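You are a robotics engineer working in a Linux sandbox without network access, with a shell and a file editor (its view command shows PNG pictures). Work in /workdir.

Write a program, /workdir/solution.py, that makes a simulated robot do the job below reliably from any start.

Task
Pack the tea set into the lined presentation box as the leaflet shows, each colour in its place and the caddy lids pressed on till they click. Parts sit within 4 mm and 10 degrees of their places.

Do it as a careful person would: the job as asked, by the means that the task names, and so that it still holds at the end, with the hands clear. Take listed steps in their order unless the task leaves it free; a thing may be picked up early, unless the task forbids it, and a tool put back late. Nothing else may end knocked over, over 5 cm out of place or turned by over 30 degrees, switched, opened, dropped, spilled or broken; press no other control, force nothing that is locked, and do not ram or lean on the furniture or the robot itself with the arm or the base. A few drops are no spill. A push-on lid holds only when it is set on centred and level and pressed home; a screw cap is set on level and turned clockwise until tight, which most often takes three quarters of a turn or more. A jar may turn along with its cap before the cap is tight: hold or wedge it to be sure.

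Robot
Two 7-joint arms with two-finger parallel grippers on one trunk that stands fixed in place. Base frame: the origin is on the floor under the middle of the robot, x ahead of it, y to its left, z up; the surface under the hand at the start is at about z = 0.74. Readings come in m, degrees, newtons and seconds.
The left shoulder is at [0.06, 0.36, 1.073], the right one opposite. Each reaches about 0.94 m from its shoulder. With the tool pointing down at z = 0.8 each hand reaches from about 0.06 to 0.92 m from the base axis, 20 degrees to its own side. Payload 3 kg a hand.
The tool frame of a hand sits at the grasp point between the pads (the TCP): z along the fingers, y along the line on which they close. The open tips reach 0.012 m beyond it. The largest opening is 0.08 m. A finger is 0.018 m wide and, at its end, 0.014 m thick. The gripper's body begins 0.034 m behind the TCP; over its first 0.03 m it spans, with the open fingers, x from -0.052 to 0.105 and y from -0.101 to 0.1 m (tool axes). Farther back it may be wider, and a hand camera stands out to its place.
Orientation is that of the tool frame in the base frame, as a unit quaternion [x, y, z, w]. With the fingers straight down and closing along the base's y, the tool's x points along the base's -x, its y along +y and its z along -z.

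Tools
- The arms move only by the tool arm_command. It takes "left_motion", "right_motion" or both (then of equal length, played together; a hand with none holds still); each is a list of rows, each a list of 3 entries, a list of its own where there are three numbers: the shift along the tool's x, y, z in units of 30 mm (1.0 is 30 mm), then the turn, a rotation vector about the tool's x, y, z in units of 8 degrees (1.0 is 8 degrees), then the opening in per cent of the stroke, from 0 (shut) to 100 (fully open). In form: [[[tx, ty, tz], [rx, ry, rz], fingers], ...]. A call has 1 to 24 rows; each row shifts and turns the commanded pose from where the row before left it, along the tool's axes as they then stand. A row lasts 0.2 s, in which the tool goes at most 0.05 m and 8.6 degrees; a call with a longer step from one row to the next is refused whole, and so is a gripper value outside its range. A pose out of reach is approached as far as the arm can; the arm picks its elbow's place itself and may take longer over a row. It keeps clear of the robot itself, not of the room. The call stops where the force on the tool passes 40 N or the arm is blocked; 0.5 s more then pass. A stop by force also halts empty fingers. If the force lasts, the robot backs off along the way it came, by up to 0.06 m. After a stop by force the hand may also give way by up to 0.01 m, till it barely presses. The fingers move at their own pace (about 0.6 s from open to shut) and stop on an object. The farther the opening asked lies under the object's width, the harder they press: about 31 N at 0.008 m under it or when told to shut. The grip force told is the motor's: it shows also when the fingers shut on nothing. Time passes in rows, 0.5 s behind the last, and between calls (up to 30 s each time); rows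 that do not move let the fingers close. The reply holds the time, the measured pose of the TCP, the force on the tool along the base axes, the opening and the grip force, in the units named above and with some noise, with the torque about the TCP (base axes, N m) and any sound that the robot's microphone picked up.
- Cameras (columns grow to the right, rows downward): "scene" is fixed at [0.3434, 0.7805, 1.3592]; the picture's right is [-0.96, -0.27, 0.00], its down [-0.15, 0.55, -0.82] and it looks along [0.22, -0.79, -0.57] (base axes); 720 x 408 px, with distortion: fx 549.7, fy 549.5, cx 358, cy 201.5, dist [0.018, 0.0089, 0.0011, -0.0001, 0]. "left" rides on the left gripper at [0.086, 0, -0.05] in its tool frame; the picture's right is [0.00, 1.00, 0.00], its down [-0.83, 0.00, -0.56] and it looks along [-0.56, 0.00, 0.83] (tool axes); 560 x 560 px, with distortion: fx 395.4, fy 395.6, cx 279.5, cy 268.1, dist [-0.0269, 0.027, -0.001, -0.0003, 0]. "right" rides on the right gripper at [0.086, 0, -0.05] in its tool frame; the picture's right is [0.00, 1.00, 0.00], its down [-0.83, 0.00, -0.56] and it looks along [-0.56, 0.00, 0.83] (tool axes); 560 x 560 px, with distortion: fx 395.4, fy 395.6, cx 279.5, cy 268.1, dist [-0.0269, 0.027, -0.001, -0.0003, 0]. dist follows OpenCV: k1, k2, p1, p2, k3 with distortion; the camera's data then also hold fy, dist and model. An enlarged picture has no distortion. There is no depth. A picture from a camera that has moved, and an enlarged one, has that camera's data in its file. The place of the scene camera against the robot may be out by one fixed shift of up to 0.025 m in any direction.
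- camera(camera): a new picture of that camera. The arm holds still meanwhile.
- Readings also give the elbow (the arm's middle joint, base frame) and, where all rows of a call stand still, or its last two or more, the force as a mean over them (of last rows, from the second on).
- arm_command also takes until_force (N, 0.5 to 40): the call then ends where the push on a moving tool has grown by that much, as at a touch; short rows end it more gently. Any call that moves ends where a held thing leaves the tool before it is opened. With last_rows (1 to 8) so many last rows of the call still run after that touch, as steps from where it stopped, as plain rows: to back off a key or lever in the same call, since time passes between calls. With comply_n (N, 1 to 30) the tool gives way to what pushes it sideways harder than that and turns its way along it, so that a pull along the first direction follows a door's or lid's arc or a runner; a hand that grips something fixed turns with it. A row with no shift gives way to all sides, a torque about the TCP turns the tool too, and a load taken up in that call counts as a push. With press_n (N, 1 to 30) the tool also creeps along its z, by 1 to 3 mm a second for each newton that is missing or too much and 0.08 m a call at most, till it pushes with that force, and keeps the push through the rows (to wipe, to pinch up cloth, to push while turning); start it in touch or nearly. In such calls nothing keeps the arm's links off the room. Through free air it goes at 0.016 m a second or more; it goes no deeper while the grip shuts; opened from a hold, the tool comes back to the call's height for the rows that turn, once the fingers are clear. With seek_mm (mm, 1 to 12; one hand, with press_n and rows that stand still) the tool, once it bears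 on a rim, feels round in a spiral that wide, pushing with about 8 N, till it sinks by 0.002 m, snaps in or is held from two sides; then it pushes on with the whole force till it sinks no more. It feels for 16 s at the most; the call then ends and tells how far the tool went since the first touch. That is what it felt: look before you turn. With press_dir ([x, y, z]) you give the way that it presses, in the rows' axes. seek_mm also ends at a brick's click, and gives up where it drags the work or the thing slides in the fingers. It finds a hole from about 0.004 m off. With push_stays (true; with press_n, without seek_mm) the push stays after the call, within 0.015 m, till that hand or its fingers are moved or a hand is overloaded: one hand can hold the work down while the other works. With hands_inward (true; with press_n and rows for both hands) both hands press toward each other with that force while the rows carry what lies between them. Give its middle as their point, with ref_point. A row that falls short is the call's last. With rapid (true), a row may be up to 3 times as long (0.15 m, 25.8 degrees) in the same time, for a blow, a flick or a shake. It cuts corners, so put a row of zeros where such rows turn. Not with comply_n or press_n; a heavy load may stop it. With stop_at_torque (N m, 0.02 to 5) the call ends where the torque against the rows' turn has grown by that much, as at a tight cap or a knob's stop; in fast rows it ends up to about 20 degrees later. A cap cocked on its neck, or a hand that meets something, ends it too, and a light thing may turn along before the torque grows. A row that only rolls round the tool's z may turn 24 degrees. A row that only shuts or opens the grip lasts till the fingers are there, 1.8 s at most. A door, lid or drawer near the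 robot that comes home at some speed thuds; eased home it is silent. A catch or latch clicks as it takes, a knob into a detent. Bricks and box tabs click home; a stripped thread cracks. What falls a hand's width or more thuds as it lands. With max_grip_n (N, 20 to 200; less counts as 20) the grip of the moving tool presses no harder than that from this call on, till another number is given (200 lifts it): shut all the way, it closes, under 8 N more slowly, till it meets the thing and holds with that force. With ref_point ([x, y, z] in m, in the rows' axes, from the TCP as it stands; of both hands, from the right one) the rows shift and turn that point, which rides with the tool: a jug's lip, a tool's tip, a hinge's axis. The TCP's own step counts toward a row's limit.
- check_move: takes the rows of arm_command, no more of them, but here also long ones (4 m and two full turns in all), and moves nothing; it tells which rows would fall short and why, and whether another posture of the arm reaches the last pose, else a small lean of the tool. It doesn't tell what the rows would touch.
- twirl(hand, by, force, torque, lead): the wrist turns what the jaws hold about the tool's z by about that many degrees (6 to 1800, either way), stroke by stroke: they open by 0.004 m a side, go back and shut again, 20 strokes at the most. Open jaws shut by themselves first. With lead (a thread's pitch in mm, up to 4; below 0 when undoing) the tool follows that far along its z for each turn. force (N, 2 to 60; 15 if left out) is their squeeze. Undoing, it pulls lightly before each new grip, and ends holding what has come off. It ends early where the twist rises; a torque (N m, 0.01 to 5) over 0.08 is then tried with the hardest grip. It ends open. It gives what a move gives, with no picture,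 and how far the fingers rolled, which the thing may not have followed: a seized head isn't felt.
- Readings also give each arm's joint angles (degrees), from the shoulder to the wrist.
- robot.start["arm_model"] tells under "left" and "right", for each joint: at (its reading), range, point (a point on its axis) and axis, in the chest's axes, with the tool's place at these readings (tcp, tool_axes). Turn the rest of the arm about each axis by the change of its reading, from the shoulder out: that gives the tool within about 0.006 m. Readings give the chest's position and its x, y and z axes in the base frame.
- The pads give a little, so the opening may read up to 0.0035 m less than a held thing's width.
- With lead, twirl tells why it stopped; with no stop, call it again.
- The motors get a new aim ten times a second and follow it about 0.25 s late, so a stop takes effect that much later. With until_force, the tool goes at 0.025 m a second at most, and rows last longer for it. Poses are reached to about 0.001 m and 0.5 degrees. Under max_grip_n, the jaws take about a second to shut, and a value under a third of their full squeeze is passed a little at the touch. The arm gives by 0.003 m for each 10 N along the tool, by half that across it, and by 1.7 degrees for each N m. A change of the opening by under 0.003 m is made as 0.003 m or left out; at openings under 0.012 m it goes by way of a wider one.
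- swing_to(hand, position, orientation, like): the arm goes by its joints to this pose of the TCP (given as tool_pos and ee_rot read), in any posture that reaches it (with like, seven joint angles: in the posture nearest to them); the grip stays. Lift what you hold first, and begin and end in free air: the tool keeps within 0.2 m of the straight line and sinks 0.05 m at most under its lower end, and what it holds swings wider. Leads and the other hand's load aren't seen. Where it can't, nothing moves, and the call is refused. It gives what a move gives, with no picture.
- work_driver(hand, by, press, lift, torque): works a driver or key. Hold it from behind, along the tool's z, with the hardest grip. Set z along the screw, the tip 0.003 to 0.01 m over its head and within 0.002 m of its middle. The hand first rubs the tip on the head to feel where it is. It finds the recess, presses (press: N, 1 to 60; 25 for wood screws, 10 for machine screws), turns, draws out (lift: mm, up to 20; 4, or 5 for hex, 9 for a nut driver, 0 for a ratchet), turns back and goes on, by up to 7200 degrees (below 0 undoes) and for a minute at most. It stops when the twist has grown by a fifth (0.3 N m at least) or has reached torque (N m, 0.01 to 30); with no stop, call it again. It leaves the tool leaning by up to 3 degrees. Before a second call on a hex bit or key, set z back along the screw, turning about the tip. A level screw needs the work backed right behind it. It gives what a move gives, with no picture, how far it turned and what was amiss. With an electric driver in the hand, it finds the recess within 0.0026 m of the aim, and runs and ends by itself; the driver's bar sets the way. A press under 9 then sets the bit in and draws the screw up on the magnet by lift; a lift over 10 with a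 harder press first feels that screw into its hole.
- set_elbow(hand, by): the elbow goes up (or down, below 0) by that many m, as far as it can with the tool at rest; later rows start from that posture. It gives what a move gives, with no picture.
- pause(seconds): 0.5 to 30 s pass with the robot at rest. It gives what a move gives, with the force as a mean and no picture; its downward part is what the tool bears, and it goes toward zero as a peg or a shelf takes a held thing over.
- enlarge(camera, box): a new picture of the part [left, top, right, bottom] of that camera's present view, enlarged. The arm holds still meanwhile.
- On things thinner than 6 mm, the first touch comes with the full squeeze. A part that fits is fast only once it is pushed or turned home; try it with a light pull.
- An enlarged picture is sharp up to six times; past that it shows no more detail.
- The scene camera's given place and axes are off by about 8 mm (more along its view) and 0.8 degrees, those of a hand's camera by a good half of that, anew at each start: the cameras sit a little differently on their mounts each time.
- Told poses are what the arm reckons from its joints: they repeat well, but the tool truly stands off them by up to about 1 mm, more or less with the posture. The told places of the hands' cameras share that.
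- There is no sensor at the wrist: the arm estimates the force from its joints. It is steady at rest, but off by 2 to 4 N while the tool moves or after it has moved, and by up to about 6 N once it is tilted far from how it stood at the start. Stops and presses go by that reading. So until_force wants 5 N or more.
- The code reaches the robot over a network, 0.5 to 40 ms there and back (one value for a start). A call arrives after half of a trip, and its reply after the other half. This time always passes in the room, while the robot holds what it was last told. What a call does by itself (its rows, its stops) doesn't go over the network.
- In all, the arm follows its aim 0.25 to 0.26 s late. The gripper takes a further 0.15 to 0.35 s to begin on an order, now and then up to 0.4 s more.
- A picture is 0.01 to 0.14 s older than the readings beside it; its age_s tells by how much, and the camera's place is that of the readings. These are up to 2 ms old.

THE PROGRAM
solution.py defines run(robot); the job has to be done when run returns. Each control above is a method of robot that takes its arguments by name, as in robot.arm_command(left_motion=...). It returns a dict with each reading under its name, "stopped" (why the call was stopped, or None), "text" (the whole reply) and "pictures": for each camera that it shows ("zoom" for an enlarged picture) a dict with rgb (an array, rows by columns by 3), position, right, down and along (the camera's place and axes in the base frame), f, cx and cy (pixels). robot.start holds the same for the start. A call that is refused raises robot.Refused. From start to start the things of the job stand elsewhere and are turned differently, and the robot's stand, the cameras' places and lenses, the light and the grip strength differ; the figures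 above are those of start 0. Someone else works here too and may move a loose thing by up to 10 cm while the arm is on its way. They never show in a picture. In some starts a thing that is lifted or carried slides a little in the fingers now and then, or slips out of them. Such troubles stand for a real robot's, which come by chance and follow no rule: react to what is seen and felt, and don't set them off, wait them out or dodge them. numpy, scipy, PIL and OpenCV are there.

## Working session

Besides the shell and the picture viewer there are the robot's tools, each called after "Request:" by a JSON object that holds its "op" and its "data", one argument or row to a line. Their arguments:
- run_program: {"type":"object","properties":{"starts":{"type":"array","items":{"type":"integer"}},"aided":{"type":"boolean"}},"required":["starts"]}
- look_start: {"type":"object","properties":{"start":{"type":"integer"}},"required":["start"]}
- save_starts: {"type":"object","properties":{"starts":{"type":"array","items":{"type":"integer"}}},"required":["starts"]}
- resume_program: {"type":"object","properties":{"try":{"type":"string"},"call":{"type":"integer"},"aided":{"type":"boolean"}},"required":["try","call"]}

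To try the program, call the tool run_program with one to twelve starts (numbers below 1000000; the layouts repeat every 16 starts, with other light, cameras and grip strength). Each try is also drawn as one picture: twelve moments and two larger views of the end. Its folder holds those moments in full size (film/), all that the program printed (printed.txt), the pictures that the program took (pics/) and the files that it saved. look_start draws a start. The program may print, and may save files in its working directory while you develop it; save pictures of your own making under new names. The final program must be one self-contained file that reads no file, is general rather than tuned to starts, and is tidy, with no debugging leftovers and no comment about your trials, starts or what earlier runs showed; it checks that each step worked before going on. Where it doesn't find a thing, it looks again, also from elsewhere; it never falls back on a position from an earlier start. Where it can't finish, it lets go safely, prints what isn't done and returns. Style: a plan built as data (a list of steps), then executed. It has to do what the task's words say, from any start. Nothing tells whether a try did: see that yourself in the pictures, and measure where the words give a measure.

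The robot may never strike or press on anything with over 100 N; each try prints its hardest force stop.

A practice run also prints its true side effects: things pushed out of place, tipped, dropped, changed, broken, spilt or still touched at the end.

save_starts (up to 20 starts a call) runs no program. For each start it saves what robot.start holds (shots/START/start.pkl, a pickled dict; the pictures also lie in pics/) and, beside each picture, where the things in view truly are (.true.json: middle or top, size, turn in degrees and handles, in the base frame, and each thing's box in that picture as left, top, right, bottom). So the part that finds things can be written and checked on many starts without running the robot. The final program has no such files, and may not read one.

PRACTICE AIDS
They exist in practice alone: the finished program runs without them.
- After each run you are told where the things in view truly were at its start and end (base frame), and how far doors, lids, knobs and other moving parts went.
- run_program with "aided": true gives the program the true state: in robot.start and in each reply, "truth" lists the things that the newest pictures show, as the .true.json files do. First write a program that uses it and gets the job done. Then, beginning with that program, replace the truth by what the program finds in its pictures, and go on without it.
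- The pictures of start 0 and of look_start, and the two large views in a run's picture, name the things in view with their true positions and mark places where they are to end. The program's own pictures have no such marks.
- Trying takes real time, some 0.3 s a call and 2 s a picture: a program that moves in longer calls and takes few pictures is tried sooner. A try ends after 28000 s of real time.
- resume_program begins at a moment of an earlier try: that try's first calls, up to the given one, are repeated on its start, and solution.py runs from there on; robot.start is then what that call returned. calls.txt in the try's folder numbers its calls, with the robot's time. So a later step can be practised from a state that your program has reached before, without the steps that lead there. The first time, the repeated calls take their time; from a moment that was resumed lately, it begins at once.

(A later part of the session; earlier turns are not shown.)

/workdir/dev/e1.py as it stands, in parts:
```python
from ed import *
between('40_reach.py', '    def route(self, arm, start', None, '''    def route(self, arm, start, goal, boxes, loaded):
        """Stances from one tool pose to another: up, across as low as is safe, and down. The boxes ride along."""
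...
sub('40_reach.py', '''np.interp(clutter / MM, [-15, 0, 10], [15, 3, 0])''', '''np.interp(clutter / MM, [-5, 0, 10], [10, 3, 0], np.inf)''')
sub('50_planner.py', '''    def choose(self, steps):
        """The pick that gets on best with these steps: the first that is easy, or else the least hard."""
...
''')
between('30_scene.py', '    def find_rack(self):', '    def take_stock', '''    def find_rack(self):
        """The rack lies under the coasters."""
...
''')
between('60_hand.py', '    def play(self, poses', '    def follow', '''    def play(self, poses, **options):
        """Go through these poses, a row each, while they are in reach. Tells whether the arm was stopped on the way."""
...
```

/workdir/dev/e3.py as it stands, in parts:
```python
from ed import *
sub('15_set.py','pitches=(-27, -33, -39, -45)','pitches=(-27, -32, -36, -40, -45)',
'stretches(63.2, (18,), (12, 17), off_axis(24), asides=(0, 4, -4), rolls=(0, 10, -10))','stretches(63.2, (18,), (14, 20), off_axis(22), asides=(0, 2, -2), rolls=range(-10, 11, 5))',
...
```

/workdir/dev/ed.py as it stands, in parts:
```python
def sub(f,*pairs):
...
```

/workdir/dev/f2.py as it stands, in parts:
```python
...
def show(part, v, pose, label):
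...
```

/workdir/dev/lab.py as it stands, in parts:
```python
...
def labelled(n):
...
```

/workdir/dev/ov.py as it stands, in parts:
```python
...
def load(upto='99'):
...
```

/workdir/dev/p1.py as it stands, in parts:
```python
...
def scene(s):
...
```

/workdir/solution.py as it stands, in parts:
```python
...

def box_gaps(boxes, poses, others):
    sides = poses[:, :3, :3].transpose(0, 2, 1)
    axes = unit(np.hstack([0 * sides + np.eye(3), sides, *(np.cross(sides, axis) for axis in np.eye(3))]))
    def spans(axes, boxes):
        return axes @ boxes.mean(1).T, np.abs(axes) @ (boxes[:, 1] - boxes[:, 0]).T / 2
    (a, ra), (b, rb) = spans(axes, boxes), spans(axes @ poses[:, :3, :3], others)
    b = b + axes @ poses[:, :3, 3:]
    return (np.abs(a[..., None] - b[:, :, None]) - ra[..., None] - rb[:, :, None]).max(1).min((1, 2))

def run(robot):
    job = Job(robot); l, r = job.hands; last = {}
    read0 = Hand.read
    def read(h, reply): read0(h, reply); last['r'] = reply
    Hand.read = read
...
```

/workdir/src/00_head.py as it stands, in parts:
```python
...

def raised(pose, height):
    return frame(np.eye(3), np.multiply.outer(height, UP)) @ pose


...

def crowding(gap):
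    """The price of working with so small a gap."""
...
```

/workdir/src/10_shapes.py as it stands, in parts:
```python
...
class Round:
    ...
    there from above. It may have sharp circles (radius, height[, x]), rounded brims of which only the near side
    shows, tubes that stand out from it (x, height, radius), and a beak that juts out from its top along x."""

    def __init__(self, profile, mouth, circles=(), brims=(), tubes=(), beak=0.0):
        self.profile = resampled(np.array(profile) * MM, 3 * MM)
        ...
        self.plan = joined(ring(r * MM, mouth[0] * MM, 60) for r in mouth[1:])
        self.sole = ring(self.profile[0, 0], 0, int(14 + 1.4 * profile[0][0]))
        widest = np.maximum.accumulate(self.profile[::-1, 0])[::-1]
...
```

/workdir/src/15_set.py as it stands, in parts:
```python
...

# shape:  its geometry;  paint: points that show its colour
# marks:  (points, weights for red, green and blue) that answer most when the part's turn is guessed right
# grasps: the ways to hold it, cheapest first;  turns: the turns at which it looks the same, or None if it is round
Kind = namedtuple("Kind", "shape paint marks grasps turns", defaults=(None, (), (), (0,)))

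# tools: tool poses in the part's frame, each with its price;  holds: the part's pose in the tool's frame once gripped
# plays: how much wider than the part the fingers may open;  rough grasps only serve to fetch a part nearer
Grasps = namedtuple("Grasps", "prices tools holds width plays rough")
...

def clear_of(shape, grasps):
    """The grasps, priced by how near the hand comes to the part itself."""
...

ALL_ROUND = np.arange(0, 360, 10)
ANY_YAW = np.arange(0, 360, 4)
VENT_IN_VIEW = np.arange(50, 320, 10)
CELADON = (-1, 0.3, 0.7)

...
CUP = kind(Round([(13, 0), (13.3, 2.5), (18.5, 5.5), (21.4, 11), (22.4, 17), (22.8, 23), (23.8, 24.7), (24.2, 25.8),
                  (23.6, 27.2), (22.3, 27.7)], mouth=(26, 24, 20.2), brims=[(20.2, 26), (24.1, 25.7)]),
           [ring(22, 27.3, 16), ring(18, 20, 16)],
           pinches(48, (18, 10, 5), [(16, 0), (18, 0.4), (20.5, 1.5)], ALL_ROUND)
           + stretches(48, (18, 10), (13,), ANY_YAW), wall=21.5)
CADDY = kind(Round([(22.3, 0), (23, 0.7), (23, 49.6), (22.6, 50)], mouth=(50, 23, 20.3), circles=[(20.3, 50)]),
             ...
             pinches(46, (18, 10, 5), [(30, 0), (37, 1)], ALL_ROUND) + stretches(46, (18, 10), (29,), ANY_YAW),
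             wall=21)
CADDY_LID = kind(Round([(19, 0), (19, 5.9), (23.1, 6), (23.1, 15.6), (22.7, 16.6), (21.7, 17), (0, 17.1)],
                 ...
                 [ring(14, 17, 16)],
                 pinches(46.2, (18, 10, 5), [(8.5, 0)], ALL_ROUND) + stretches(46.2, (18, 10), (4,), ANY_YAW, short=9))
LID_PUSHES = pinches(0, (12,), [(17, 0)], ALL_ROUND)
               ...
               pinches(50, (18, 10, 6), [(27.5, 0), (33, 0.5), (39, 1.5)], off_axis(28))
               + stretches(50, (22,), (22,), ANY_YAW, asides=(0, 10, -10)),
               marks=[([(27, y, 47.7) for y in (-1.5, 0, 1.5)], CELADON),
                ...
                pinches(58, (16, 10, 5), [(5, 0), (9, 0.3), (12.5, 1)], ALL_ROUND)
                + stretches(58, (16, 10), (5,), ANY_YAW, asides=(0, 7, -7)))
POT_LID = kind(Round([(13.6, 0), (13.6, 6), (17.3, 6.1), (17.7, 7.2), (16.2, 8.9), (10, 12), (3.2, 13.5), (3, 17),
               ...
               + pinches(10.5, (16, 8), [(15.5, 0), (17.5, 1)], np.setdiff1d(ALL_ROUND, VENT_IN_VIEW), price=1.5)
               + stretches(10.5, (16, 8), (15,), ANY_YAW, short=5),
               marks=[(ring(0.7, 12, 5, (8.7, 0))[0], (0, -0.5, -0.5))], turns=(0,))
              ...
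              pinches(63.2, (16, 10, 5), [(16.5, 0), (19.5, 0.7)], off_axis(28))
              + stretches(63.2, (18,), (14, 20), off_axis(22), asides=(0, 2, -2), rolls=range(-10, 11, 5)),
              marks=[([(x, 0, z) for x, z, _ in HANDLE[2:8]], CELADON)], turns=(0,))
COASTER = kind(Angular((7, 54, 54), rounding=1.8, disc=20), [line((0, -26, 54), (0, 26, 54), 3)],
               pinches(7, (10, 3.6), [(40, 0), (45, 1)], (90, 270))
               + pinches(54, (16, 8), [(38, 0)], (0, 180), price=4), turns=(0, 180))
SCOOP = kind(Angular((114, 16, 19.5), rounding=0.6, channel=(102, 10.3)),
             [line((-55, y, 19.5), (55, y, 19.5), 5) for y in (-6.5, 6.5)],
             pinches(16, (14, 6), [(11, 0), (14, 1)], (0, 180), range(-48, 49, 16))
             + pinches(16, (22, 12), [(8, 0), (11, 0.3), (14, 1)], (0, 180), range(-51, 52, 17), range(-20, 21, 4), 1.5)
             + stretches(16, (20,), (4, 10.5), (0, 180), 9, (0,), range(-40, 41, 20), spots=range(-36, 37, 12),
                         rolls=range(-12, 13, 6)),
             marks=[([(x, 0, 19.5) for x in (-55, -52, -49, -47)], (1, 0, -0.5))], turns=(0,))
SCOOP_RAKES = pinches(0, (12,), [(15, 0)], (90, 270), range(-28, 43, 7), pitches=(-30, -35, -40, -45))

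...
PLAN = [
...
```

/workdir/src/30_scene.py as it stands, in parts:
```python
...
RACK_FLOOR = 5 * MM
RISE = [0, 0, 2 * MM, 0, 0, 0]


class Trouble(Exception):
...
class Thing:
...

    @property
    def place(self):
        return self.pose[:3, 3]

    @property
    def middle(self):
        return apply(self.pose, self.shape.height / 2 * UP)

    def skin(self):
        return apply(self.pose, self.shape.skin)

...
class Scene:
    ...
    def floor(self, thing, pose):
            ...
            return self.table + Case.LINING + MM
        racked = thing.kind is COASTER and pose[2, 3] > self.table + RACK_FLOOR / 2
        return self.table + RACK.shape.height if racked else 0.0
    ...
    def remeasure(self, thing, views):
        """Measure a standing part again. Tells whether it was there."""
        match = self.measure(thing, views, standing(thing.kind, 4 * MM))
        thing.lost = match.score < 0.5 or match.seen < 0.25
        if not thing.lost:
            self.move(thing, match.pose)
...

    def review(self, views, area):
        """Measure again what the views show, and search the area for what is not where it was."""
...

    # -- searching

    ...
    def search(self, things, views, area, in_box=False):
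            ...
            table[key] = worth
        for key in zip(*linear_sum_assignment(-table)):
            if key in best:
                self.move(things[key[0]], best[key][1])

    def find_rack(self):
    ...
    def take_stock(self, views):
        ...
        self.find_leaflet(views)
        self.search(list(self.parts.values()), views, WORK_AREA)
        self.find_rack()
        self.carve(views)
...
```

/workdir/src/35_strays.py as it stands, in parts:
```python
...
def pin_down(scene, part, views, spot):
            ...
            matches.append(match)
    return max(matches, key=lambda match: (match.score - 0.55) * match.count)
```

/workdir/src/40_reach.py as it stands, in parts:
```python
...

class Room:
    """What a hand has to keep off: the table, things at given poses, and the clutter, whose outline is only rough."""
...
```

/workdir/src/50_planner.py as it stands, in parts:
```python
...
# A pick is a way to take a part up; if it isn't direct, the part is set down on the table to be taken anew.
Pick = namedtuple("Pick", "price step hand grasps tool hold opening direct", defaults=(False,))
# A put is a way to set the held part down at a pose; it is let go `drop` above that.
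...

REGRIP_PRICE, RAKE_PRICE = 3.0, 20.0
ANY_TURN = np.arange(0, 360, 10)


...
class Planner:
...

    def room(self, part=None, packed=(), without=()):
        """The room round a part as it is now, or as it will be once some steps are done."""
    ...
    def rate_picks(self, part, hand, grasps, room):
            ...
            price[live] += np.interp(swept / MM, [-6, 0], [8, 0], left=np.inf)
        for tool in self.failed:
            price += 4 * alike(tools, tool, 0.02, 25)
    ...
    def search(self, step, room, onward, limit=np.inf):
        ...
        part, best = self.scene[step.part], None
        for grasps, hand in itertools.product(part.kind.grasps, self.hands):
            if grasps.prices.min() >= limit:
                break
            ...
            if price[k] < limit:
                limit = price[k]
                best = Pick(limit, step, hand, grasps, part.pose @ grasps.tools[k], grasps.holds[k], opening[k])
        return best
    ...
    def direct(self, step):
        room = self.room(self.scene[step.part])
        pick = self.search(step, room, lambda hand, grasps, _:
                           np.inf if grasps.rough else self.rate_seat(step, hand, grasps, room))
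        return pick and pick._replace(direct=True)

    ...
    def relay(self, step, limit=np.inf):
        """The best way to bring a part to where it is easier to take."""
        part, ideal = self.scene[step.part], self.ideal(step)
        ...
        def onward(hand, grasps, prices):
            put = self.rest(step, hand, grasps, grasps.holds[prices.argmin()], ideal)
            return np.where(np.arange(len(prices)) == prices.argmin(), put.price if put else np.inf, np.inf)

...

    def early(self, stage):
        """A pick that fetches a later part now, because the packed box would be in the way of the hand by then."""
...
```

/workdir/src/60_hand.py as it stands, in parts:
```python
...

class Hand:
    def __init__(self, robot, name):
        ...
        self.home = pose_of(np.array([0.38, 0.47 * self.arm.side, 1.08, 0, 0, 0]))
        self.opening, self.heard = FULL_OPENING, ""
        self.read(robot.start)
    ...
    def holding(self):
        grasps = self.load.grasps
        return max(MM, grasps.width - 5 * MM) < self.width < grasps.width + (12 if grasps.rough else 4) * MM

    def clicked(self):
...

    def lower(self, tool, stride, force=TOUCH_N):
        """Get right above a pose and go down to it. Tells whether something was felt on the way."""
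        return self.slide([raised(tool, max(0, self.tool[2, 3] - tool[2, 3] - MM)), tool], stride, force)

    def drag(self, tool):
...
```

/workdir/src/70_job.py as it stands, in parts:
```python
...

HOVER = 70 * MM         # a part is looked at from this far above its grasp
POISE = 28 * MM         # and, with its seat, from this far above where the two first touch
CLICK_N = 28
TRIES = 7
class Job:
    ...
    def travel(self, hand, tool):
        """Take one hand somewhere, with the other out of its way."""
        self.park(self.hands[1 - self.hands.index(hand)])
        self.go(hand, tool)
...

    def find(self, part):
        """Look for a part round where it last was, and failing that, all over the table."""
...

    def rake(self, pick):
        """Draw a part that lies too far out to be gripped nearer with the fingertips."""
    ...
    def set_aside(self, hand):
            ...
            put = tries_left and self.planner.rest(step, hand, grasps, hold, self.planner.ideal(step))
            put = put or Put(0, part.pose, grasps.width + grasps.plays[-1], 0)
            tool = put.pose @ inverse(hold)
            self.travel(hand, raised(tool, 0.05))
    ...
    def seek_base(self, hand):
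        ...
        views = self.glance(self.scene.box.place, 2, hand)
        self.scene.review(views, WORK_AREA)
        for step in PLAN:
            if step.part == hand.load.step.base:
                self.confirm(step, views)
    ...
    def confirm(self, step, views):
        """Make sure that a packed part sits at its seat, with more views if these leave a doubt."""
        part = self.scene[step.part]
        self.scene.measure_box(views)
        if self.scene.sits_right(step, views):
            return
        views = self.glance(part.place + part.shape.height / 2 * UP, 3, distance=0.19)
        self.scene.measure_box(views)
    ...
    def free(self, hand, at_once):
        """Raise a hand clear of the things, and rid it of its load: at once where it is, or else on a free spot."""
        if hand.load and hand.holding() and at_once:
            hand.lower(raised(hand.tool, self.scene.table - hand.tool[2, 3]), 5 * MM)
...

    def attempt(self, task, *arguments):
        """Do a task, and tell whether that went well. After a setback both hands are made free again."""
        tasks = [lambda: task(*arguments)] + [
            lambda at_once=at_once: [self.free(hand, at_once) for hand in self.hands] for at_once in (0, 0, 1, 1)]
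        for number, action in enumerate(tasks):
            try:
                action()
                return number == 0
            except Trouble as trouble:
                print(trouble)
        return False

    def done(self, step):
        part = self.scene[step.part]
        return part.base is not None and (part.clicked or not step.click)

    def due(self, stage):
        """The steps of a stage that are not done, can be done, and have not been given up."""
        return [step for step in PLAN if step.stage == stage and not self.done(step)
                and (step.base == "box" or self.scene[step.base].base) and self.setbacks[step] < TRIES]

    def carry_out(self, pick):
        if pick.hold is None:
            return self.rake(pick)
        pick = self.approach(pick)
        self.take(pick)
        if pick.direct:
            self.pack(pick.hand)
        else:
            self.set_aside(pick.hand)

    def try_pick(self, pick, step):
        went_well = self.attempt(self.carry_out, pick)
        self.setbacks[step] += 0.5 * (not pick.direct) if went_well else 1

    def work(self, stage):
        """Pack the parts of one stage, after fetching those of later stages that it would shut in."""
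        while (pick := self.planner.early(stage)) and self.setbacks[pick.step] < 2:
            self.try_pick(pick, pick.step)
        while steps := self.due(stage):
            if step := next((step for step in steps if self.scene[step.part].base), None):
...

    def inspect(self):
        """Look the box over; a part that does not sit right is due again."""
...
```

View /workdir/dev/a.png

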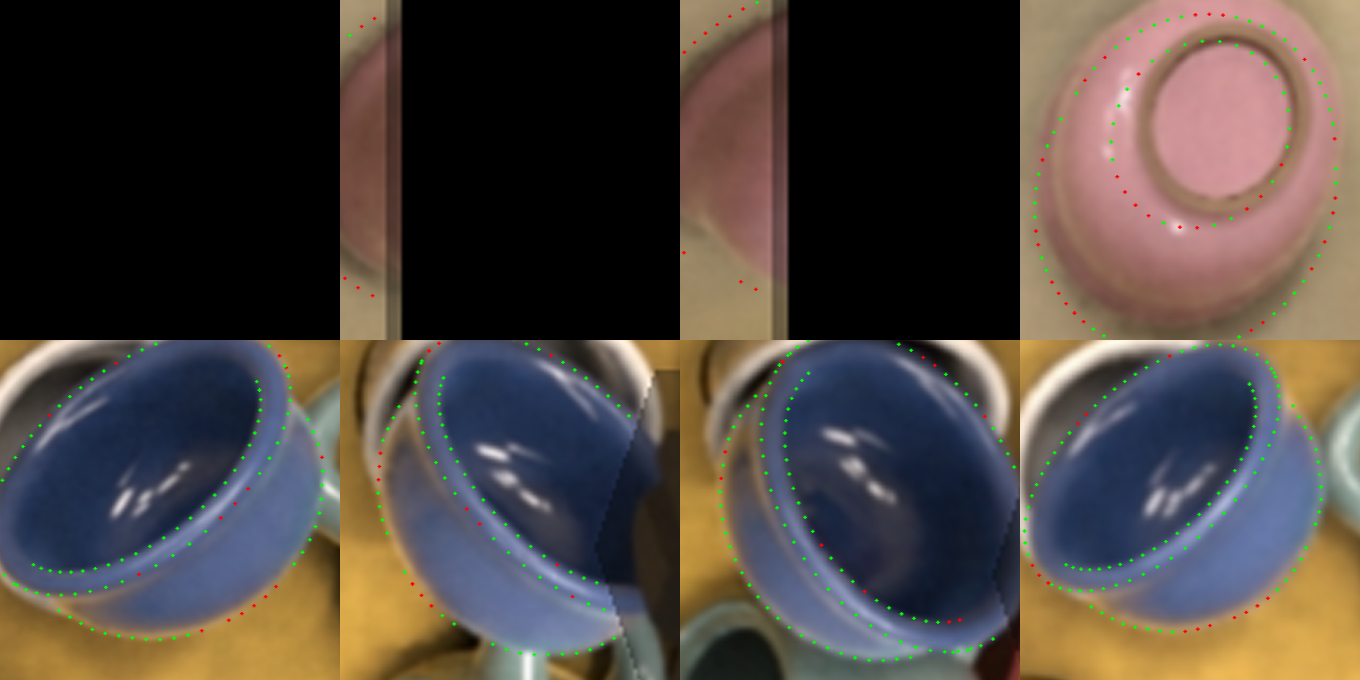

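```bash
cd /workdir/dev; export OMP_NUM_THREADS=1 OPENBLAS_NUM_THREADS=1; cat > q.py <<'EOF'
from lab import *
from fv import overlay
D=[]
for n in ('10_pinkcup','5_bluecup','9_pinkcup','10_whitecup','5_pinkcup'):
    S,part,V,c=labelled(n); pose=pickle.load(open('found/024-%s.pkl'%n,'rb'))
    if n=='10_pinkcup':
        V=V[:3]; pose=frame(turn_matrix([180,0,0]),[*c[:2],S.table+.0277])
    D.append([V,pose,S.over_box(c)*(S.table+.024)])
def mk(p):
    s=Round([(p[0],0),(p[0]+.3,p[1]),(p[2],p[1]+1.5),(p[3],6.5),(p[4],9),(p[5],12.5),(p[6],17),(22.8,23),(23.8,24.7),(24.2,25.8),(23.6,27.2),(22.3,27.7)],mouth=(26,24,20.2),brims=[(20.2,26),(24.1,25.7)])
    s.sole=joined(ring(r*MM,0,30) for r in (p[0],p[7])); return s
def sc(p,upd=False):
    s=mk(p); o=[]
    for k,d in enumerate(D):
        V,pose,fl=d; ax=pose[:3,:3].T[:2]
        m=fit(s,pose,V,on_table(.003) if k==0 else [*.001*np.eye(3,6),*np.c_[0*ax,.03*ax]],apply(pose,[0,0,.014]),fl); o.append(m.score)
        if upd: d[1]=m.pose
    return np.array(o)
p=np.array([12.6,2.5,16,18.8,20.4,21.7,22.4,10.1]); print(sc(p,True)); w=[2,1,.5,.5,.5]; b=sc(p)@w
for it,st in enumerate((.8,.5,.3)):
    for k in range(8):
        for sg in (1,-1):
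            while True:
                q=p.copy(); q[k]+=sg*st; v=sc(q)@w
                if v>b+.002: p,b=q,v
                else: break
    print(p.round(1),sc(p,True).round(2)); b=sc(p)@w
s=mk(p); s.span*=1.3
mont([overlay(v,s,d[1],d[2],300) for d in D[:2] for v in d[0][:4]],4,1,'a.png')
EOF
python3 q.py
```

```text
[0.78253261 0.8401843  0.84447382 0.89390165 0.80523098]
[13.4  2.5 16.  19.6 21.2 21.7 22.4 10.1] [0.84 0.82 0.85 0.9  0.81]
[13.4  2.5 16.  19.6 21.2 21.2 22.4 10.1] [0.84 0.83 0.85 0.9  0.8 ]
[13.1  2.5 16.  19.6 21.2 21.2 22.4 10.1] [0.84 0.83 0.85 0.9  0.8 ]
```

View /workdir/dev/a.png

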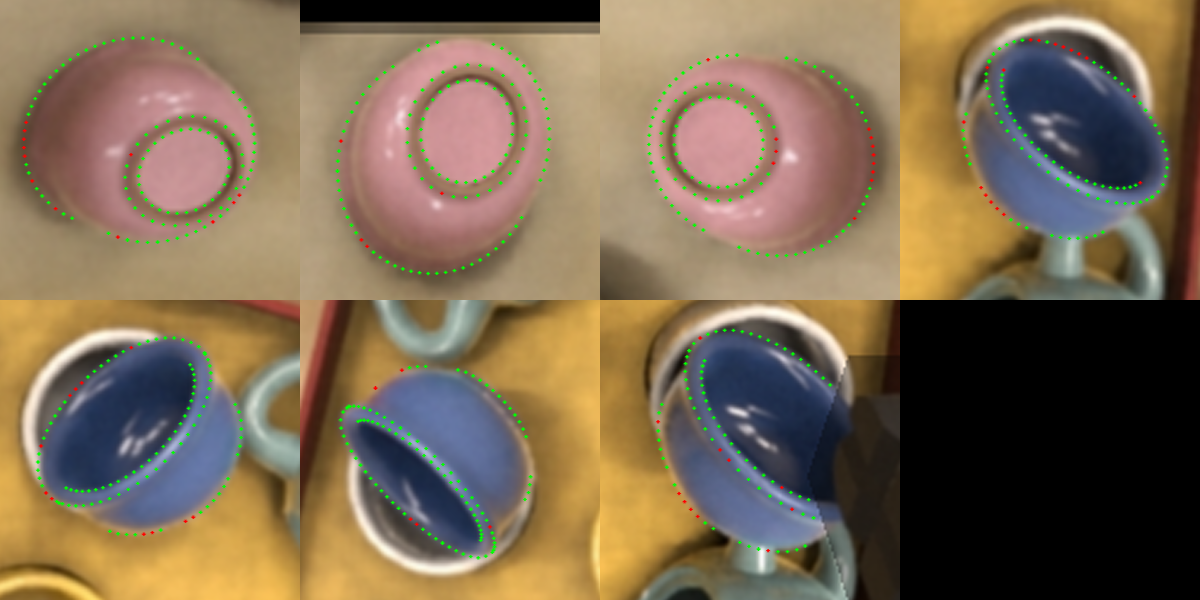

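```bash
cd /workdir; cp -r src src_bak_c11; cd dev; cat > q.py <<'EOF'
from ed import *
sub('00_head.py',
'''def raised(pose, height):
    return frame(np.eye(3), np.multiply.outer(height, UP)) @ pose
''','''def raised(pose, height, way=UP):
    return frame(np.eye(3), np.multiply.outer(height, way)) @ pose


def backed(tool, distance):
    """The tool drawn back along its fingers."""
    return tool @ level(0, 0, -distance)
''',
'''def crowding(gap):''','''def box_gaps(boxes, poses, others):
    """For each pose, the least gap between boxes that stand still and others that ride with the pose."""
    def shadows(axes, boxes):
        return axes @ boxes.mean(1).T, np.abs(axes) @ (boxes[:, 1] - boxes[:, 0]).T / 2

    sides = poses[:, :3, :3].transpose(0, 2, 1)
    axes = unit(np.hstack([0 * sides + np.eye(3), sides, *(np.cross(sides, axis) for axis in np.eye(3))]))
    (middles, halves), (far_middles, far_halves) = shadows(axes, boxes), shadows(axes @ poses[:, :3, :3], others)
    apart = np.abs(middles[..., None] - (far_middles + axes @ poses[:, :3, 3:])[:, :, None])
    return (apart - halves[..., None] - far_halves[:, :, None]).max(1).min((1, 2))


def crowding(gap):''')

sub('10_shapes.py',
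'''    shows, tubes that stand out from it (x, height, radius), and a beak that juts out from its top along x."""

    def __init__(self, profile, mouth, circles=(), brims=(), tubes=(), beak=0.0):''',
'''    shows, tubes that stand out from it (x, height, radius), a beak that juts out from its top along x, and the radii
    of further rings on its sole."""

    def __init__(self, profile, mouth, circles=(), brims=(), tubes=(), beak=0.0, sole=()):''',
'''        self.sole = ring(self.profile[0, 0], 0, int(14 + 1.4 * profile[0][0]))''',
'''        self.sole = joined(ring(r * MM, 0, int(14 + 1.4 * r)) for r in (profile[0][0], *sole))''')

between('15_set.py','# shape:  its geometry','# tools: tool poses','''# shape:  its geometry;  paint: points that show its colour
# marks:  (points, weights for red, green and blue) that answer most when the part's turn is guessed right
# grasps: the ways to hold it, cheapest first;  clasps: further ways, for when it has fallen
# turns:  the turns at which it looks the same, or None if it is round;  spins: its poses with another side up alike
Kind = namedtuple("Kind", "shape paint marks grasps clasps turns spins", defaults=(None, (), (), (), (0,), ()))

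''')
between('15_set.py','def clear_of(','CELADON =','''def about_middle(shape, vectors):
    turns, middle = turn_matrix(vectors), shape.height / 2 * UP
    return frame(turns, middle - turns @ middle)


def right_way_up(poses, spins, up):
    """Of the poses that look just like each of these, the one whose top points most nearly this way."""
    options = poses[:, None] @ spins
    return options[np.arange(len(poses)), (options[..., :3, 2] @ up).argmax(1)]


def clasps(shape, spins, width, heights, turns=None, spots=(0,), shorts=(2, 6, 10)):
    """Grasps across a width from every side: the tool closes along the part's y, short of a spot on its x at one of
    the heights, and is then turned about the part's middle."""
    plays = np.minimum([20, 12, 7], WIDEST - width)
    turns = about_middle(shape, np.outer(ANY_YAW, UP) if turns is None else turns)[:, None]
    for height, pitch, (price, short) in itertools.product(heights, range(0, 360, 15), zip((0, 0.4, 1.5), shorts)):
        tools = backed(frame(attitude([0, pitch, 0]), np.array([(x, 0, height) for x in spots]) * MM), short * MM)
        tools = (turns @ tools).reshape(-1, 4, 4)
        room = np.min([gaps(shape.skin, tools, finger_boxes((width + play) * MM), 7 * MM) for play in plays[:2]], 0)
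        yield Grasps(price + crowding(room + MM), tools, right_way_up(inverse(tools), spins, -UP), width * MM,
                     plays * MM, False)


def clear_of(shape, grasps):
    """The grasps, priced by how near the hand comes to the part itself."""
    prices = grasps.prices + crowding(gaps(shape.skin, inverse(grasps.holds), HAND_BOXES, 7 * MM))
    if grasps.rough:
        prices += crowding(gaps(shape.skin, grasps.tools, finger_boxes(grasps.width + grasps.plays[-1]), 4 * MM))
    keep = np.isfinite(prices)
    return grasps._replace(prices=prices[keep], tools=grasps.tools[keep], holds=grasps.holds[keep])


def kind(shape, paint, grasps, fallen, marks=(), turns=None, wall=None, spins=((0, 0, 0),)):
    def ranked(options):
        return sorted((option for option in options if len(option.prices)), key=lambda option: option.prices.min())

    spins = about_middle(shape, spins)
    return Kind(shape, np.vstack([curve[0] for curve in paint]) * MM,
                [(np.array(points, float) * MM, np.array(weights, float)) for points, weights in marks],
                ranked([clear_of(shape, option) for option in grasps]
                       + (wall_pinches(wall, shape.height / MM) if wall else [])),
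                ranked(clear_of(shape, option) for way in fallen for option in clasps(shape, spins, *way)),
                turns, spins)


ALL_ROUND = np.arange(0, 360, 10)
ANY_YAW = np.arange(0, 360, 4)
QUARTERS = np.outer((0, 90, 180, 270), (1, 0, 0))
VENT_IN_VIEW = np.arange(50, 320, 10)
''')
sub('15_set.py',
'''brims=[(20.2, 26), (24.1, 25.7)]),''','''brims=[(20.2, 26), (24.1, 25.7)], sole=[10.1]),''',
'''stretches(48, (18, 10), (13,), ANY_YAW), wall=21.5)''','''stretches(48, (18, 10), (13,), ANY_YAW), [(46.5, (15, 20))], wall=21.5)''',
'''             wall=21)''','''             [(46, (10, 25, 40))], wall=21)''',
'''(4,), ANY_YAW, short=9))''','''(4,), ANY_YAW, short=9),
                 [(46.2, (9, 12))])''',
'''asides=(0, 10, -10)),''','''asides=(0, 10, -10)), [(51.5, (14, 28))],''',
'''asides=(0, 7, -7)))''','''asides=(0, 7, -7)), [(58, (14, 17))])''',
'''(15,), ANY_YAW, short=5),''','''(15,), ANY_YAW, short=5), [(35, (7,)), (10.5, (22,))],''',
'''rolls=range(-10, 11, 5)),
''','''rolls=range(-10, 11, 5)),
              [(63.2, (20, 26))],
''',
'''(0, 180), price=4), turns=(0, 180))''','''(0, 180), price=4),
               [(54, (17, 27, 37), QUARTERS), (7, (27,), [(0, 0, 90), (0, 0, 270)], (-14, 0, 14), (18, 22))],
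               turns=(0, 180), spins=QUARTERS)''',
'''pinches(16, (14, 6), [(11, 0), (14, 1)], (0, 180), range(-48, 49, 16))''','''pinches(16, (14, 6), [(11, 0), (14, 1), (15.6, 3)], (0, 180), range(-48, 49, 16))''',
'''                         rolls=range(-12, 13, 6)),
''','''                         rolls=range(-12, 13, 6)),
             [(width, (9.75,), QUARTERS[k::2], range(-45, 46, 15)) for k, width in enumerate((16, 19.5))],
''')

sub('30_scene.py',
'''    def skin(self):
        return apply(self.pose, self.shape.skin)''','''    @property
    def fallen(self):
        return lean_of(self.pose) > TILTED

    def skin(self):
        return apply(self.pose, self.shape.skin)''',
'''RISE = [0, 0, 2 * MM, 0, 0, 0]
''','''RISE = [0, 0, 2 * MM, 0, 0, 0]
TILTED = 7
''',
'''racked = thing.kind is COASTER and pose[2, 3] > self.table + RACK_FLOOR / 2''',
'''racked = thing.kind is COASTER and lean_of(pose) < TILTED and pose[2, 3] > self.table + RACK_FLOOR / 2''',
'''        """Measure a standing part again. Tells whether it was there."""
        match = self.measure(thing, views, standing(thing.kind, 4 * MM))
        thing.lost = match.score < 0.5 or match.seen < 0.25
''','''        """Measure a loose part again. Tells whether it was there."""
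        if thing.fallen:
            match = fit(thing.shape, thing.pose, views, on_table(3 * MM, 5), thing.middle, self.floor(thing, thing.pose))
        else:
            match = self.measure(thing, views, standing(thing.kind, 4 * MM))
        thing.lost = match.score < 0.5 or match.seen < 0.25
''',
'''        self.search(list(self.parts.values()), views, WORK_AREA)
''','''        for part, pose in self.search(list(self.parts.values()), views, WORK_AREA):
            self.move(part, pose)
''',
'''        for key in zip(*linear_sum_assignment(-table)):
            if key in best:
                self.move(things[key[0]], best[key][1])
''','''        return [(things[key[0]], best[key][1]) for key in zip(*linear_sum_assignment(-table)) if key in best]
''')
between('30_scene.py','    def review(','    # -- searching','''    def review(self, views):
        """Measure the box again, and those loose parts that the views should show."""
        if not self.measure_box(views):
            self.move(self.box, self.find_box(views).pose)
        for thing in self.known():
            if thing.colour and not thing.base and self.measure(thing, views, standing(thing.kind, MM)).seen > 0.7:
                self.remeasure(thing, views)

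    def settle(self, part, pose, views):
        """Note where a lost part has turned up, and whether it stands on a level that is known."""
        pose = right_way_up(pose[None], part.kind.spins, UP)[0]
        middle = apply(pose, part.shape.height / 2 * UP)
        if part.pose is None:       # it has been taken for clutter so far
            self.clutter = self.clutter[np.linalg.norm((self.clutter - middle)[:, :2], axis=1) > part.shape.span + 0.02]
        levels = (Case.FLOOR, Case.LINING) if self.over_box(middle) else (0, RACK_FLOOR)[:1 + (part.kind is COASTER)]
        for foot in self.table + np.array(levels):
            if lean_of(pose) < TILTED and abs(pose[2, 3] - foot) < 2.5 * MM:
                pose = level(*middle[:2], foot, yaw_of(pose))
                pose = self.measure(part, views, standing(part.kind, 2 * MM), pose).pose
        self.move(part, pose)

''')

sub('35_strays.py',
'''    return max(matches, key=lambda match: (match.score - 0.55) * match.count)''',
'''    return max(matches, key=merit)


def merit(match):
    return (match.score - 0.55) * match.count


def guesses(scene, part, views, area):
    """Spots at which the views seem to show a lost part: standing, or else lying anyhow."""
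    centre, spots = part.shape.height / 2 * UP, patches(scene, part, views, area)
    for in_box in (False, True):
        yield from (apply(pose, centre) for _, pose in scene.search([part], views, area, in_box))
    for count in (3, 6, 8, 8):
        matches = sorted((pin_down(scene, part, views, spot) for spot in itertools.islice(spots, count)), key=merit)
        yield from (apply(match.pose, centre) for match in matches[:-3:-1] if match.score > 0.62)''')

sub('40_reach.py',
'''class Room:''','''def meeting(giver, taker, relative, place):
    """The giver's tool pose for a hand-over: both tools point inward, and neither wrist is twisted far."""
    across, side = giver.side * unit(relative[:3, 2] - UP), np.array([0, 1, 0])
    square = turn_matrix(np.degrees(np.arccos(across @ side)) * unit(np.cross(across, side)))
    tools, price = frame(turn_matrix(np.outer(ALL_ROUND, side)) @ square, place), 0
    for arm, poses in ((giver, tools), (taker, tools @ relative)):
        price += (np.interp(arm.side * arm.stance(poses)[:, 3], [-200, -140, -30, 80, 92], [4, 0.3, 0, 0.3, 9])
                  + np.interp(poses[:, 0, 2], [-0.5, -0.2, 0.1, 0.4, 0.7], [9, 0.3, 0, 0.3, 9])
                  + np.interp(poses[:, 2, 2], [0, 0.3], [0, 9]))
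    return tools[price.argmin()]


class Room:''')

sub('50_planner.py',
'''Pick = namedtuple("Pick", "price step hand grasps tool hold opening direct", defaults=(False,))''',
'''# The hand comes to it from above, or else from the given way.
Pick = namedtuple("Pick", "price step hand grasps tool hold opening way direct", defaults=(UP, False))''',
'''REGRIP_PRICE, RAKE_PRICE = 3.0, 20.0''','''REGRIP_PRICE, HAND_OVER_PRICE, RAKE_PRICE = 3.0, 5.0, 20.0''',
'''    def room(self, part=None''','''    def other(self, hand):
        return self.hands[1 - self.hands.index(hand)]

    def room(self, part=None''',
'''        for tool in self.failed:''','''        if part.fallen and live.any():
            price += (180 - lean_of(tools)) / 25
            price[live] += sum(room.rate(hand.arm, backed(tools[live], back), grasps)[0] for back in (0.03, HOVER)) / 5
        for tool in self.failed:''',
'''        for grasps, hand in itertools.product(part.kind.grasps, self.hands):
            if grasps.prices.min() >= limit:''','''        for grasps, hand in itertools.product(part.kind.clasps if part.fallen else part.kind.grasps, self.hands):
            if grasps.prices.min() >= limit:''',
'''                limit = price[k]
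                best = Pick(limit, step, hand, grasps, part.pose @ grasps.tools[k], grasps.holds[k], opening[k])''',
'''                limit, tool = price[k], part.pose @ grasps.tools[k]
                best = Pick(limit, step, hand, grasps, tool, grasps.holds[k], opening[k],
                            -tool[:3, 2] if part.fallen else UP)''',
'''        room = self.room(self.scene[step.part])
        pick = self.search(step, room, lambda hand, grasps, _:
                           np.inf if grasps.rough else self.rate_seat(step, hand, grasps, room))
''','''        part = self.scene[step.part]
        room = self.room(part)
        pick = None if part.fallen else self.search(step, room, lambda hand, grasps, _: (
            np.inf if grasps.rough else self.rate_seat(step, hand, grasps, room)))
''',
'''        """The best way to bring a part to where it is easier to take."""''','''        """The best way to bring a part to where it is easier to take, and to set it upright if it has fallen."""''',
'''            put = self.rest(step, hand, grasps, grasps.holds[prices.argmin()], ideal)
''','''            put = (self.righting if part.fallen else self.rest)(step, hand, grasps, grasps.holds[prices.argmin()], ideal)
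''',
'''    def early(self, stage):''','''    def lay(self, step, hand, grasps, hold):
        """A way to be rid of a part that can't be stood up: back where it came from, or as it hangs on a free spot."""
        part, hanging = self.scene[step.part], frame(attitude([-45 * hand.arm.side, 0, 0]), np.zeros(3)) @ hold
        room, height = self.room(part), self.scene.table - apply(hanging, part.shape.hull)[:, 2].min()
        poses = np.array([part.pose] + [level(*spot, height) @ hanging
                                        for spot, _ in itertools.islice(self.free_spots(part, room, [hand]), 1)])
        back = np.isfinite(room.rate(hand.arm, poses[:1] @ inverse(hold), grasps, True)[0][0])
        return Put(0, poses[0 if back else -1], grasps.width + grasps.plays[-1], 0)

    def take_over(self, step, giver, grasps, hold):
        """The best way for the other hand to take the held part; its tool is given in the giver's frame."""
        part, taker, best = self.scene[step.part], self.other(giver), None
        room, own = self.room(part), np.vstack([HAND_BOXES, finger_boxes(grasps.width + GIVING_PLAY)])
        trail = [[0, 0, -0.1], [0, 0, 0]]       # stretches a box over the way on which its hand comes or leaves
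        for takes in part.kind.grasps:
            if takes.rough or best and takes.prices.min() + HAND_OVER_PRICE >= best.price:
                continue
            onward = self.rate_seat(step, taker, takes, room).clip(max=8) if part.kind is COASTER else 0
            for spin, play in itertools.product(part.kind.spins, takes.plays[:2]):
                tools, boxes = hold @ spin @ takes.tools, np.vstack([HAND_BOXES, finger_boxes(takes.width + play)])
                gap = np.minimum(box_gaps(own, tools, boxes + trail), box_gaps(own + trail, tools, boxes))
                price = HAND_OVER_PRICE + takes.prices + onward + crowding(gap - 2 * MM) + crowding(play / 2)
                k = price.argmin()
                best = cheapest([best, Pick(price[k], step, taker, takes, tools[k], takes.holds[k], takes.width + play)])
        return best

    def righting(self, step, hand, grasps, hold, ideal):
        """The next move with a fallen part in the hand: a put that stands it up, or the pick of the other hand."""
        put = (self.seat(step, hand, grasps, hold) if self.scene[step.part].kind is COASTER
               else self.rest(step, hand, grasps, hold, ideal))
        return put if put and put.price < HAND_OVER_PRICE else cheapest([put, self.take_over(step, hand, grasps, hold)])

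    def tidy(self, steps, due):
        """A pick for one of these parts that has fallen, or stands in the box out of its place."""
        for step in steps:
            part = self.scene[step.part]
            if not part.lost and (part.fallen or self.scene.over_box(part.middle)):
                pick = step in due and self.direct(step)
                if pick := pick or (step in due or part.kind is not COASTER) and self.relay(step):
                    return pick
        return None

    def early(self, stage):''',
'''ANY_TURN = np.arange(0, 360, 10)
''','''HOVER = 70 * MM         # a part is looked at from this far off its grasp
GIVING_PLAY = 7 * MM
''')
import re
f='/workdir/src/50_planner.py'; s=open(f).read().replace('ANY_TURN','ALL_ROUND'); open(f,'w').write(s)
sub('50_planner.py','part.kind.turns or ALL_ROUND)','part.kind.turns or ALL_ROUND)')

sub('60_hand.py',
'''        self.opening, self.heard = FULL_OPENING, ""''','''        self.opening, self.heard, self.meets = FULL_OPENING, "", False''',
'''    def lower(self, tool, stride, force=TOUCH_N):
        """Get right above a pose and go down to it. Tells whether something was felt on the way."""
        return self.slide([raised(tool, max(0, self.tool[2, 3] - tool[2, 3] - MM)), tool], stride, force)
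''','''    def lower(self, tool, stride, force=TOUCH_N, way=UP):
        """Get right above a pose, or off it another way, and go to it. Tells whether something was felt."""
        return self.slide([raised(tool, max(0, (self.tool - tool)[:3, 3] @ way - MM), way), tool], stride, force)

    def close_on(self, pick):
        """Go the last of the way to a grasp and shut the fingers. Tells whether they hold the part."""
        felt = (self.lower(raised(pick.tool, 26 * MM, pick.way), 5 * MM, way=pick.way)
                or self.lower(pick.tool, 3 * MM, way=pick.way))
        if felt and (self.tool - pick.tool)[:3, 3] @ pick.way > 2 * MM:
            return False
        self.grip(0)
        if grips(pick.grasps, self.width):
            return True
        self.grip(pick.opening)
        return False

    def wing(self, tool):
        """The stance on the hand's own side, with the fingers down, from which it swings in to meet the other."""
        x, _, z, yaw = self.arm.stance(tool)[:4]
        return np.array([x, 0.26 * self.arm.side, z + 0.03, yaw, 0, 0])

    def draw_back(self):
        """Leave the meeting with the other hand."""
        if self.meets:
            self.follow([self.arm.stance(backed(self.tool, HOVER))], 0.015)
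            self.follow([self.wing(self.tool)])
            self.meets = False
''',
'''        grasps = self.load.grasps
        return max(MM, grasps.width - 5 * MM) < self.width < grasps.width + (12 if grasps.rough else 4) * MM
''','''        return grips(self.load.grasps, self.width)
''',
'''class Hand:''','''def grips(grasps, width):
    """Whether shut fingers that stand this wide hold their part."""
    return max(MM, grasps.width - 5 * MM) < width < grasps.width + (12 if grasps.rough else 4) * MM


class Hand:''')

sub('70_job.py',
'''HOVER = 70 * MM         # a part is looked at from this far above its grasp
POISE = 28 * MM         # and, with its seat, from this far above where the two first touch
''','''POISE = 28 * MM         # a held part and its seat are looked at this far above where the two first touch
MEETING = (0.55, 0.0, 0.23)     # where the hands pass a part, above the table
''',
'''self.park(self.hands[1 - self.hands.index(hand)])''','''self.park(self.planner.other(hand))''',
'''        self.scene.review(views, WORK_AREA)
        for step in PLAN:
            if step.part ==''','''        self.scene.review(views)
        for step in PLAN:
            if step.part ==''',
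'''        self.scene.review(views, WORK_AREA)
        covered''','''        self.scene.review(views)
        covered''',
'''            put = put or Put(0, part.pose, grasps.width + grasps.plays[-1], 0)
''','''            put = put or self.planner.lay(step, hand, grasps, hold)
''',
'''        if hand.load and hand.holding() and at_once:''','''        hand.draw_back()
        if hand.load and hand.holding() and at_once:''')
between('70_job.py','    def find(self, part):','    def rake(','''    def searches(self, part):
        """Views in which to look for a part, and their area: round where it last was, then all over the table."""
        if part.pose is not None:
            yield self.glance(part.middle, 3), (part.middle[:2] - 0.22, part.middle[:2] + 0.22)
        yield self.survey(-0.02), WORK_AREA

    def find(self, step):
        """Look for a lost part, and make sure of it from close by."""
        part = self.scene[step.part]
        for views, area in self.searches(part):
            self.scene.review(views)
            for spot in guesses(self.scene, part, views, area):
                close = self.glance(spot, 4, distance=0.22)
                match = pin_down(self.scene, part, close if len(close) > 2 else close + views, spot)
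                if match.score > 0.7:
                    self.scene.settle(part, match.pose, close)
                    if self.ready(step) and alike(part.pose, self.scene.seat(step), 4 * MM, 180) and not part.fallen:
                        part.base = self.scene[step.base] if self.scene.sits_right(step, close) else None
                    return
        raise Trouble(f"the {part.name} was not found")

    # -- taking a part up

    def approach(self, pick):
        """Look at the part from just off its grasp and choose the grasp again, till the choice stands."""
        part = self.scene[pick.step.part]
        for _ in range(3):
            hand, hand.opening, before = pick.hand, pick.opening, part.pose
            if not self.scene.remeasure(part, [self.view_from(hand, raised(pick.tool, HOVER, pick.way))]):
                raise Trouble(f"the {part.name} is not where it was")
            if part.fallen:
                return pick._replace(tool=part.pose @ inverse(before) @ pick.tool)
            again = self.planner.direct(pick.step) if pick.direct else self.planner.relay(pick.step)
            if not again or again.price > pick.price + REGRIP_PRICE:
                break
            pick = again
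            if pick.hand is hand and hand.near(raised(pick.tool, HOVER), 15 * MM, 12):
                return pick
        raise Trouble(f"the {part.name} needs another grasp")

    def take(self, pick):
        hand, part = pick.hand, self.scene[pick.step.part]
        if abs(pick.opening - hand.opening) > MM:
            hand.grip(pick.opening)
        if not hand.close_on(pick):
            self.planner.failed.append(pick.tool)
            part.lost = True
            raise Trouble(f"the {part.name} could not be gripped")
        hand.load, part.held = Load(pick.step, part, pick.grasps, pick.hold), True
        hand.lift(0.03)

    def hand_over(self, giver, pick):
        """Pass the held part to the other hand, whose pick is given in the giver's frame."""
        taker, part = pick.hand, giver.load.part
        tool = meeting(giver.arm, taker.arm, pick.tool, MEETING + self.scene.table * UP)
        pick, taker.opening = pick._replace(tool=tool @ pick.tool, way=-(tool @ pick.tool)[:3, 2]), pick.opening
        self.park(taker)
        for hand, pose in ((giver, tool), (taker, backed(pick.tool, HOVER))):
            self.go(hand, pose_of(hand.wing(pose)))
            hand.meets = True
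            hand.follow([hand.arm.stance(pose)])
        if not taker.close_on(pick):
            raise Trouble(f"the {part.name} could not be passed to the other hand")
        giver.load, taker.load = None, Load(pick.step, part, pick.grasps, pick.hold)
        giver.grip(giver.width + GIVING_PLAY)
        giver.draw_back()
        taker.draw_back()

    def right(self, hand):
        """Stand up a fallen part that the hand holds; it goes from hand to hand till one of them can."""
        step, part = hand.load[:2]
        for _ in range(2):
            self.sight_load(hand)
            move = self.planner.righting(step, hand, *hand.load[2:], self.planner.ideal(step))
            if not isinstance(move, Pick):
                break
            self.hand_over(hand, move)
            hand = move.hand
        if part.kind is COASTER:
            return self.pack(hand)
        self.set_aside(hand)
        part.lost = True

''')
between('70_job.py','    def attempt(','    def inspect(','''    def attempt(self, task, *arguments):
        """Do a task, and tell whether that went well. After a setback both hands are made free again."""
        def recover(at_once):
            for hand in sorted(self.hands, key=lambda hand: bool(hand.load)):
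                self.free(hand, at_once)

        actions = [(task, arguments)] + [(recover, [at_once]) for at_once in (False, False, True, True)]
        for number, (action, values) in enumerate(actions):
            try:
                action(*values)
                return number == 0
            except Trouble as trouble:
                print(trouble)
        return False

    def done(self, step):
        part = self.scene[step.part]
        return part.base is not None and (part.clicked or not step.click)

    def ready(self, step):
        return step.base == "box" or self.scene[step.base].base is not None

    def due(self, stage):
        """The steps of a stage that are not done, can be done, and have not been given up."""
        return [step for step in PLAN if step.stage == stage and not self.done(step) and self.ready(step)
                and self.setbacks[step] < TRIES]

    def carry_out(self, pick):
        if pick.hold is None:
            return self.rake(pick)
        pick = self.approach(pick)
        self.take(pick)
        if pick.direct:
            self.pack(pick.hand)
        elif pick.hand.load.part.fallen:
            self.right(pick.hand)
        else:
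            self.set_aside(pick.hand)

    def try_pick(self, pick, step):
        went_well = self.attempt(self.carry_out, pick)
        self.setbacks[step] += 0.5 * (not pick.direct) if went_well else 1

    def work(self, stage):
        """Pack the parts of one stage, after fetching those of later stages that it would shut in."""
        while (pick := self.planner.early(stage)) and self.setbacks[pick.step] < 2:
            self.try_pick(pick, pick.step)
        while steps := self.due(stage):
            loose = [step for step in PLAN if not self.scene[step.part].base and self.setbacks[step] < TRIES]
            if step := next((step for step in loose if self.scene[step.part].lost), None):
                self.setbacks[step] += 0.25 if self.attempt(self.find, step) else TRIES / 3
            elif pick := self.planner.tidy(loose, steps):
                self.try_pick(pick, pick.step)
            elif step := next((step for step in steps if self.scene[step.part].base), None):
                self.setbacks[step] += 2 * (not self.attempt(self.press, step))
            elif pick := self.planner.choose(steps):
                self.try_pick(pick, pick.step if pick.step in steps else steps[0])
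            else:
                print(f"there is no way to take the {steps[0].part}")
                self.setbacks[steps[0]] += TRIES / 2
                self.scene[steps[0].part].lost = True

''')
EOF
python3 q.py; cd ..; dev/build.sh; time python3 -c "
import solution as s
for k in 'CUP CADDY CADDY_LID PITCHER STRAINER POT_LID TEAPOT COASTER SCOOP'.split():
    K=getattr(s,k); print(k,len(K.grasps),len(K.clasps),sum(len(c.prices) for c in K.clasps), round(K.clasps[0].prices.min(),2))"; cat dev/p3.py
```

```text
2387 solution.py
CUP 63 144 12960 0.22
CADDY 53 172 15480 0.0
CADDY_LID 25 144 12960 0.0
PITCHER 63 122 10936 0.09
STRAINER 45 144 12960 0.0
POT_LID 55 107 9076 0.02
TEAPOT 50 126 6124 0.03
COASTER 30 258 1128 0.0
SCOOP 110 144 1272 0.0
"""offline whole-job planner + router on surveyed runs: p3.py verbosity run..."""
from ov import *
import time, t10
G=load('60'); globals().update(G)
class FH(Hand):
    def __init__(s,n):
        s.name=n; sg=1 if n=='left' else -1; s.arm=Arm((0.06,0.36*sg,1.073)); s.home=pose_of(np.array([.38,.47*sg,1.08,0,0,0])); s.tool=s.home; s.load=None
def mk(r):
    S0,V=t10.survey(r); S=Scene(); S.clutter=S0.clutter; S.taken=S0.taken; S.table=S0.table
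    for a,b in zip([S.box,S.leaflet,S.rack,*S.parts.values()],[S0.box,S0.leaflet,S0.rack,*S0.parts.values()]):
        if not b.lost: S.move(a,b.pose)
    return S
def simulate(S,verbose):
    H=[FH('left'),FH('right')]; P=Planner(S,H); out=[]; n=0
    def go(h,tool,boxes,loaded,part=None,tag=''):
        room=P.room(part); t=time.time()
        try: r=room.route(h.arm,h.tool,tool,boxes,loaded)
        except Trouble: h.tool=tool; return ' NOROUTE'+tag
        st=np.vstack([between(a,b,.01,4) for a,b in zip(r,r[1:])]); T=pose_of(st); h.tool=tool
        c=gaps(S.clutter,T,[*HAND_BOXES,*boxes],.02).min(); rnd=np.abs(r[2][2]-r[1][2])>1e-6
        return (' [%s c%.0f%s %.1fs]'%(tag,c*1e3,' RND'*int(rnd),time.time()-t)) if c<.006 or rnd or time.time()-t>2 else ''
    for stage in range(1,7):
        for it in range(16):
            todo=[st for st in PLAN if st.stage==stage and S[st.part].base is None and (st.base=='box' or S[st.base].base is not None)]
            if not todo: break
            t0=time.time(); pk=P.early(stage) or P.choose(todo); dt=time.time()-t0
            if not pk: out.append('  FAIL %s'%[t.part for t in todo]); break
            h=pk.hand; part=S[pk.step.part]; note=''
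            for o in H:
                if o is not h and o.tool is not o.home: note+=go(o,o.home,finger_boxes(.06),False,tag='park')
            note+=go(h,raised(pk.tool,.07),finger_boxes(pk.opening),False,tag='to')
            if pk.hold is None: out.append('  RAKE'+note); S.move(part,raking(pk.tool)@part.pose); continue
            h.tool=raised(pk.tool,.03); hold=pk.hold
            put=P.seat(pk.step,h,pk.grasps,hold) if pk.direct else P.rest(pk.step,h,pk.grasps,hold,P.ideal(pk.step))
            if not put: out.append('  NOPUT %s'%part.name); break
            tool=raised(put.pose,put.drop)@inverse(hold); L=apply(hold,part.shape.skin)
            note+=go(h,raised(tool,.045),[*finger_boxes(pk.grasps.width),bounds(L)],True,part,'carry'); n+=1
            c=gaps(S.clutter,pk.tool[None],[*HAND_BOXES,*finger_boxes(pk.opening)],.03)[0]
            if verbose>1 or pk.price>7.5 or note or c<.004: out.append('  %-11s %s %s %.1f(put %.1f) pick %s w%.0f c%.0f%s%s %.1fs'%(part.name,h.name[0],'seat ' if pk.direct else 'RELAY',pk.price,put.price,h.arm.stance(pk.tool)[3:].round().astype(int),pk.grasps.width*1e3,c*1e3,' rough'*pk.grasps.rough,note,dt))
            h.tool=raised(tool,.07); S.move(part,put.pose)
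            if pk.direct: part.base=S[pk.step.base]
    return out,n
if __name__=='__main__':
    for r in sys.argv[2:]:
        S=mk(r); t=time.time(); out,n=simulate(S,int(sys.argv[1])); print(r,'L%d'%(int(r.split('start')[1])%16),'moves',n,'%.0fs'%(time.time()-t)); print('\n'.join(out),flush=True)
real	0m23.298s
user	0m18.597s
sys	0m4.725s
```

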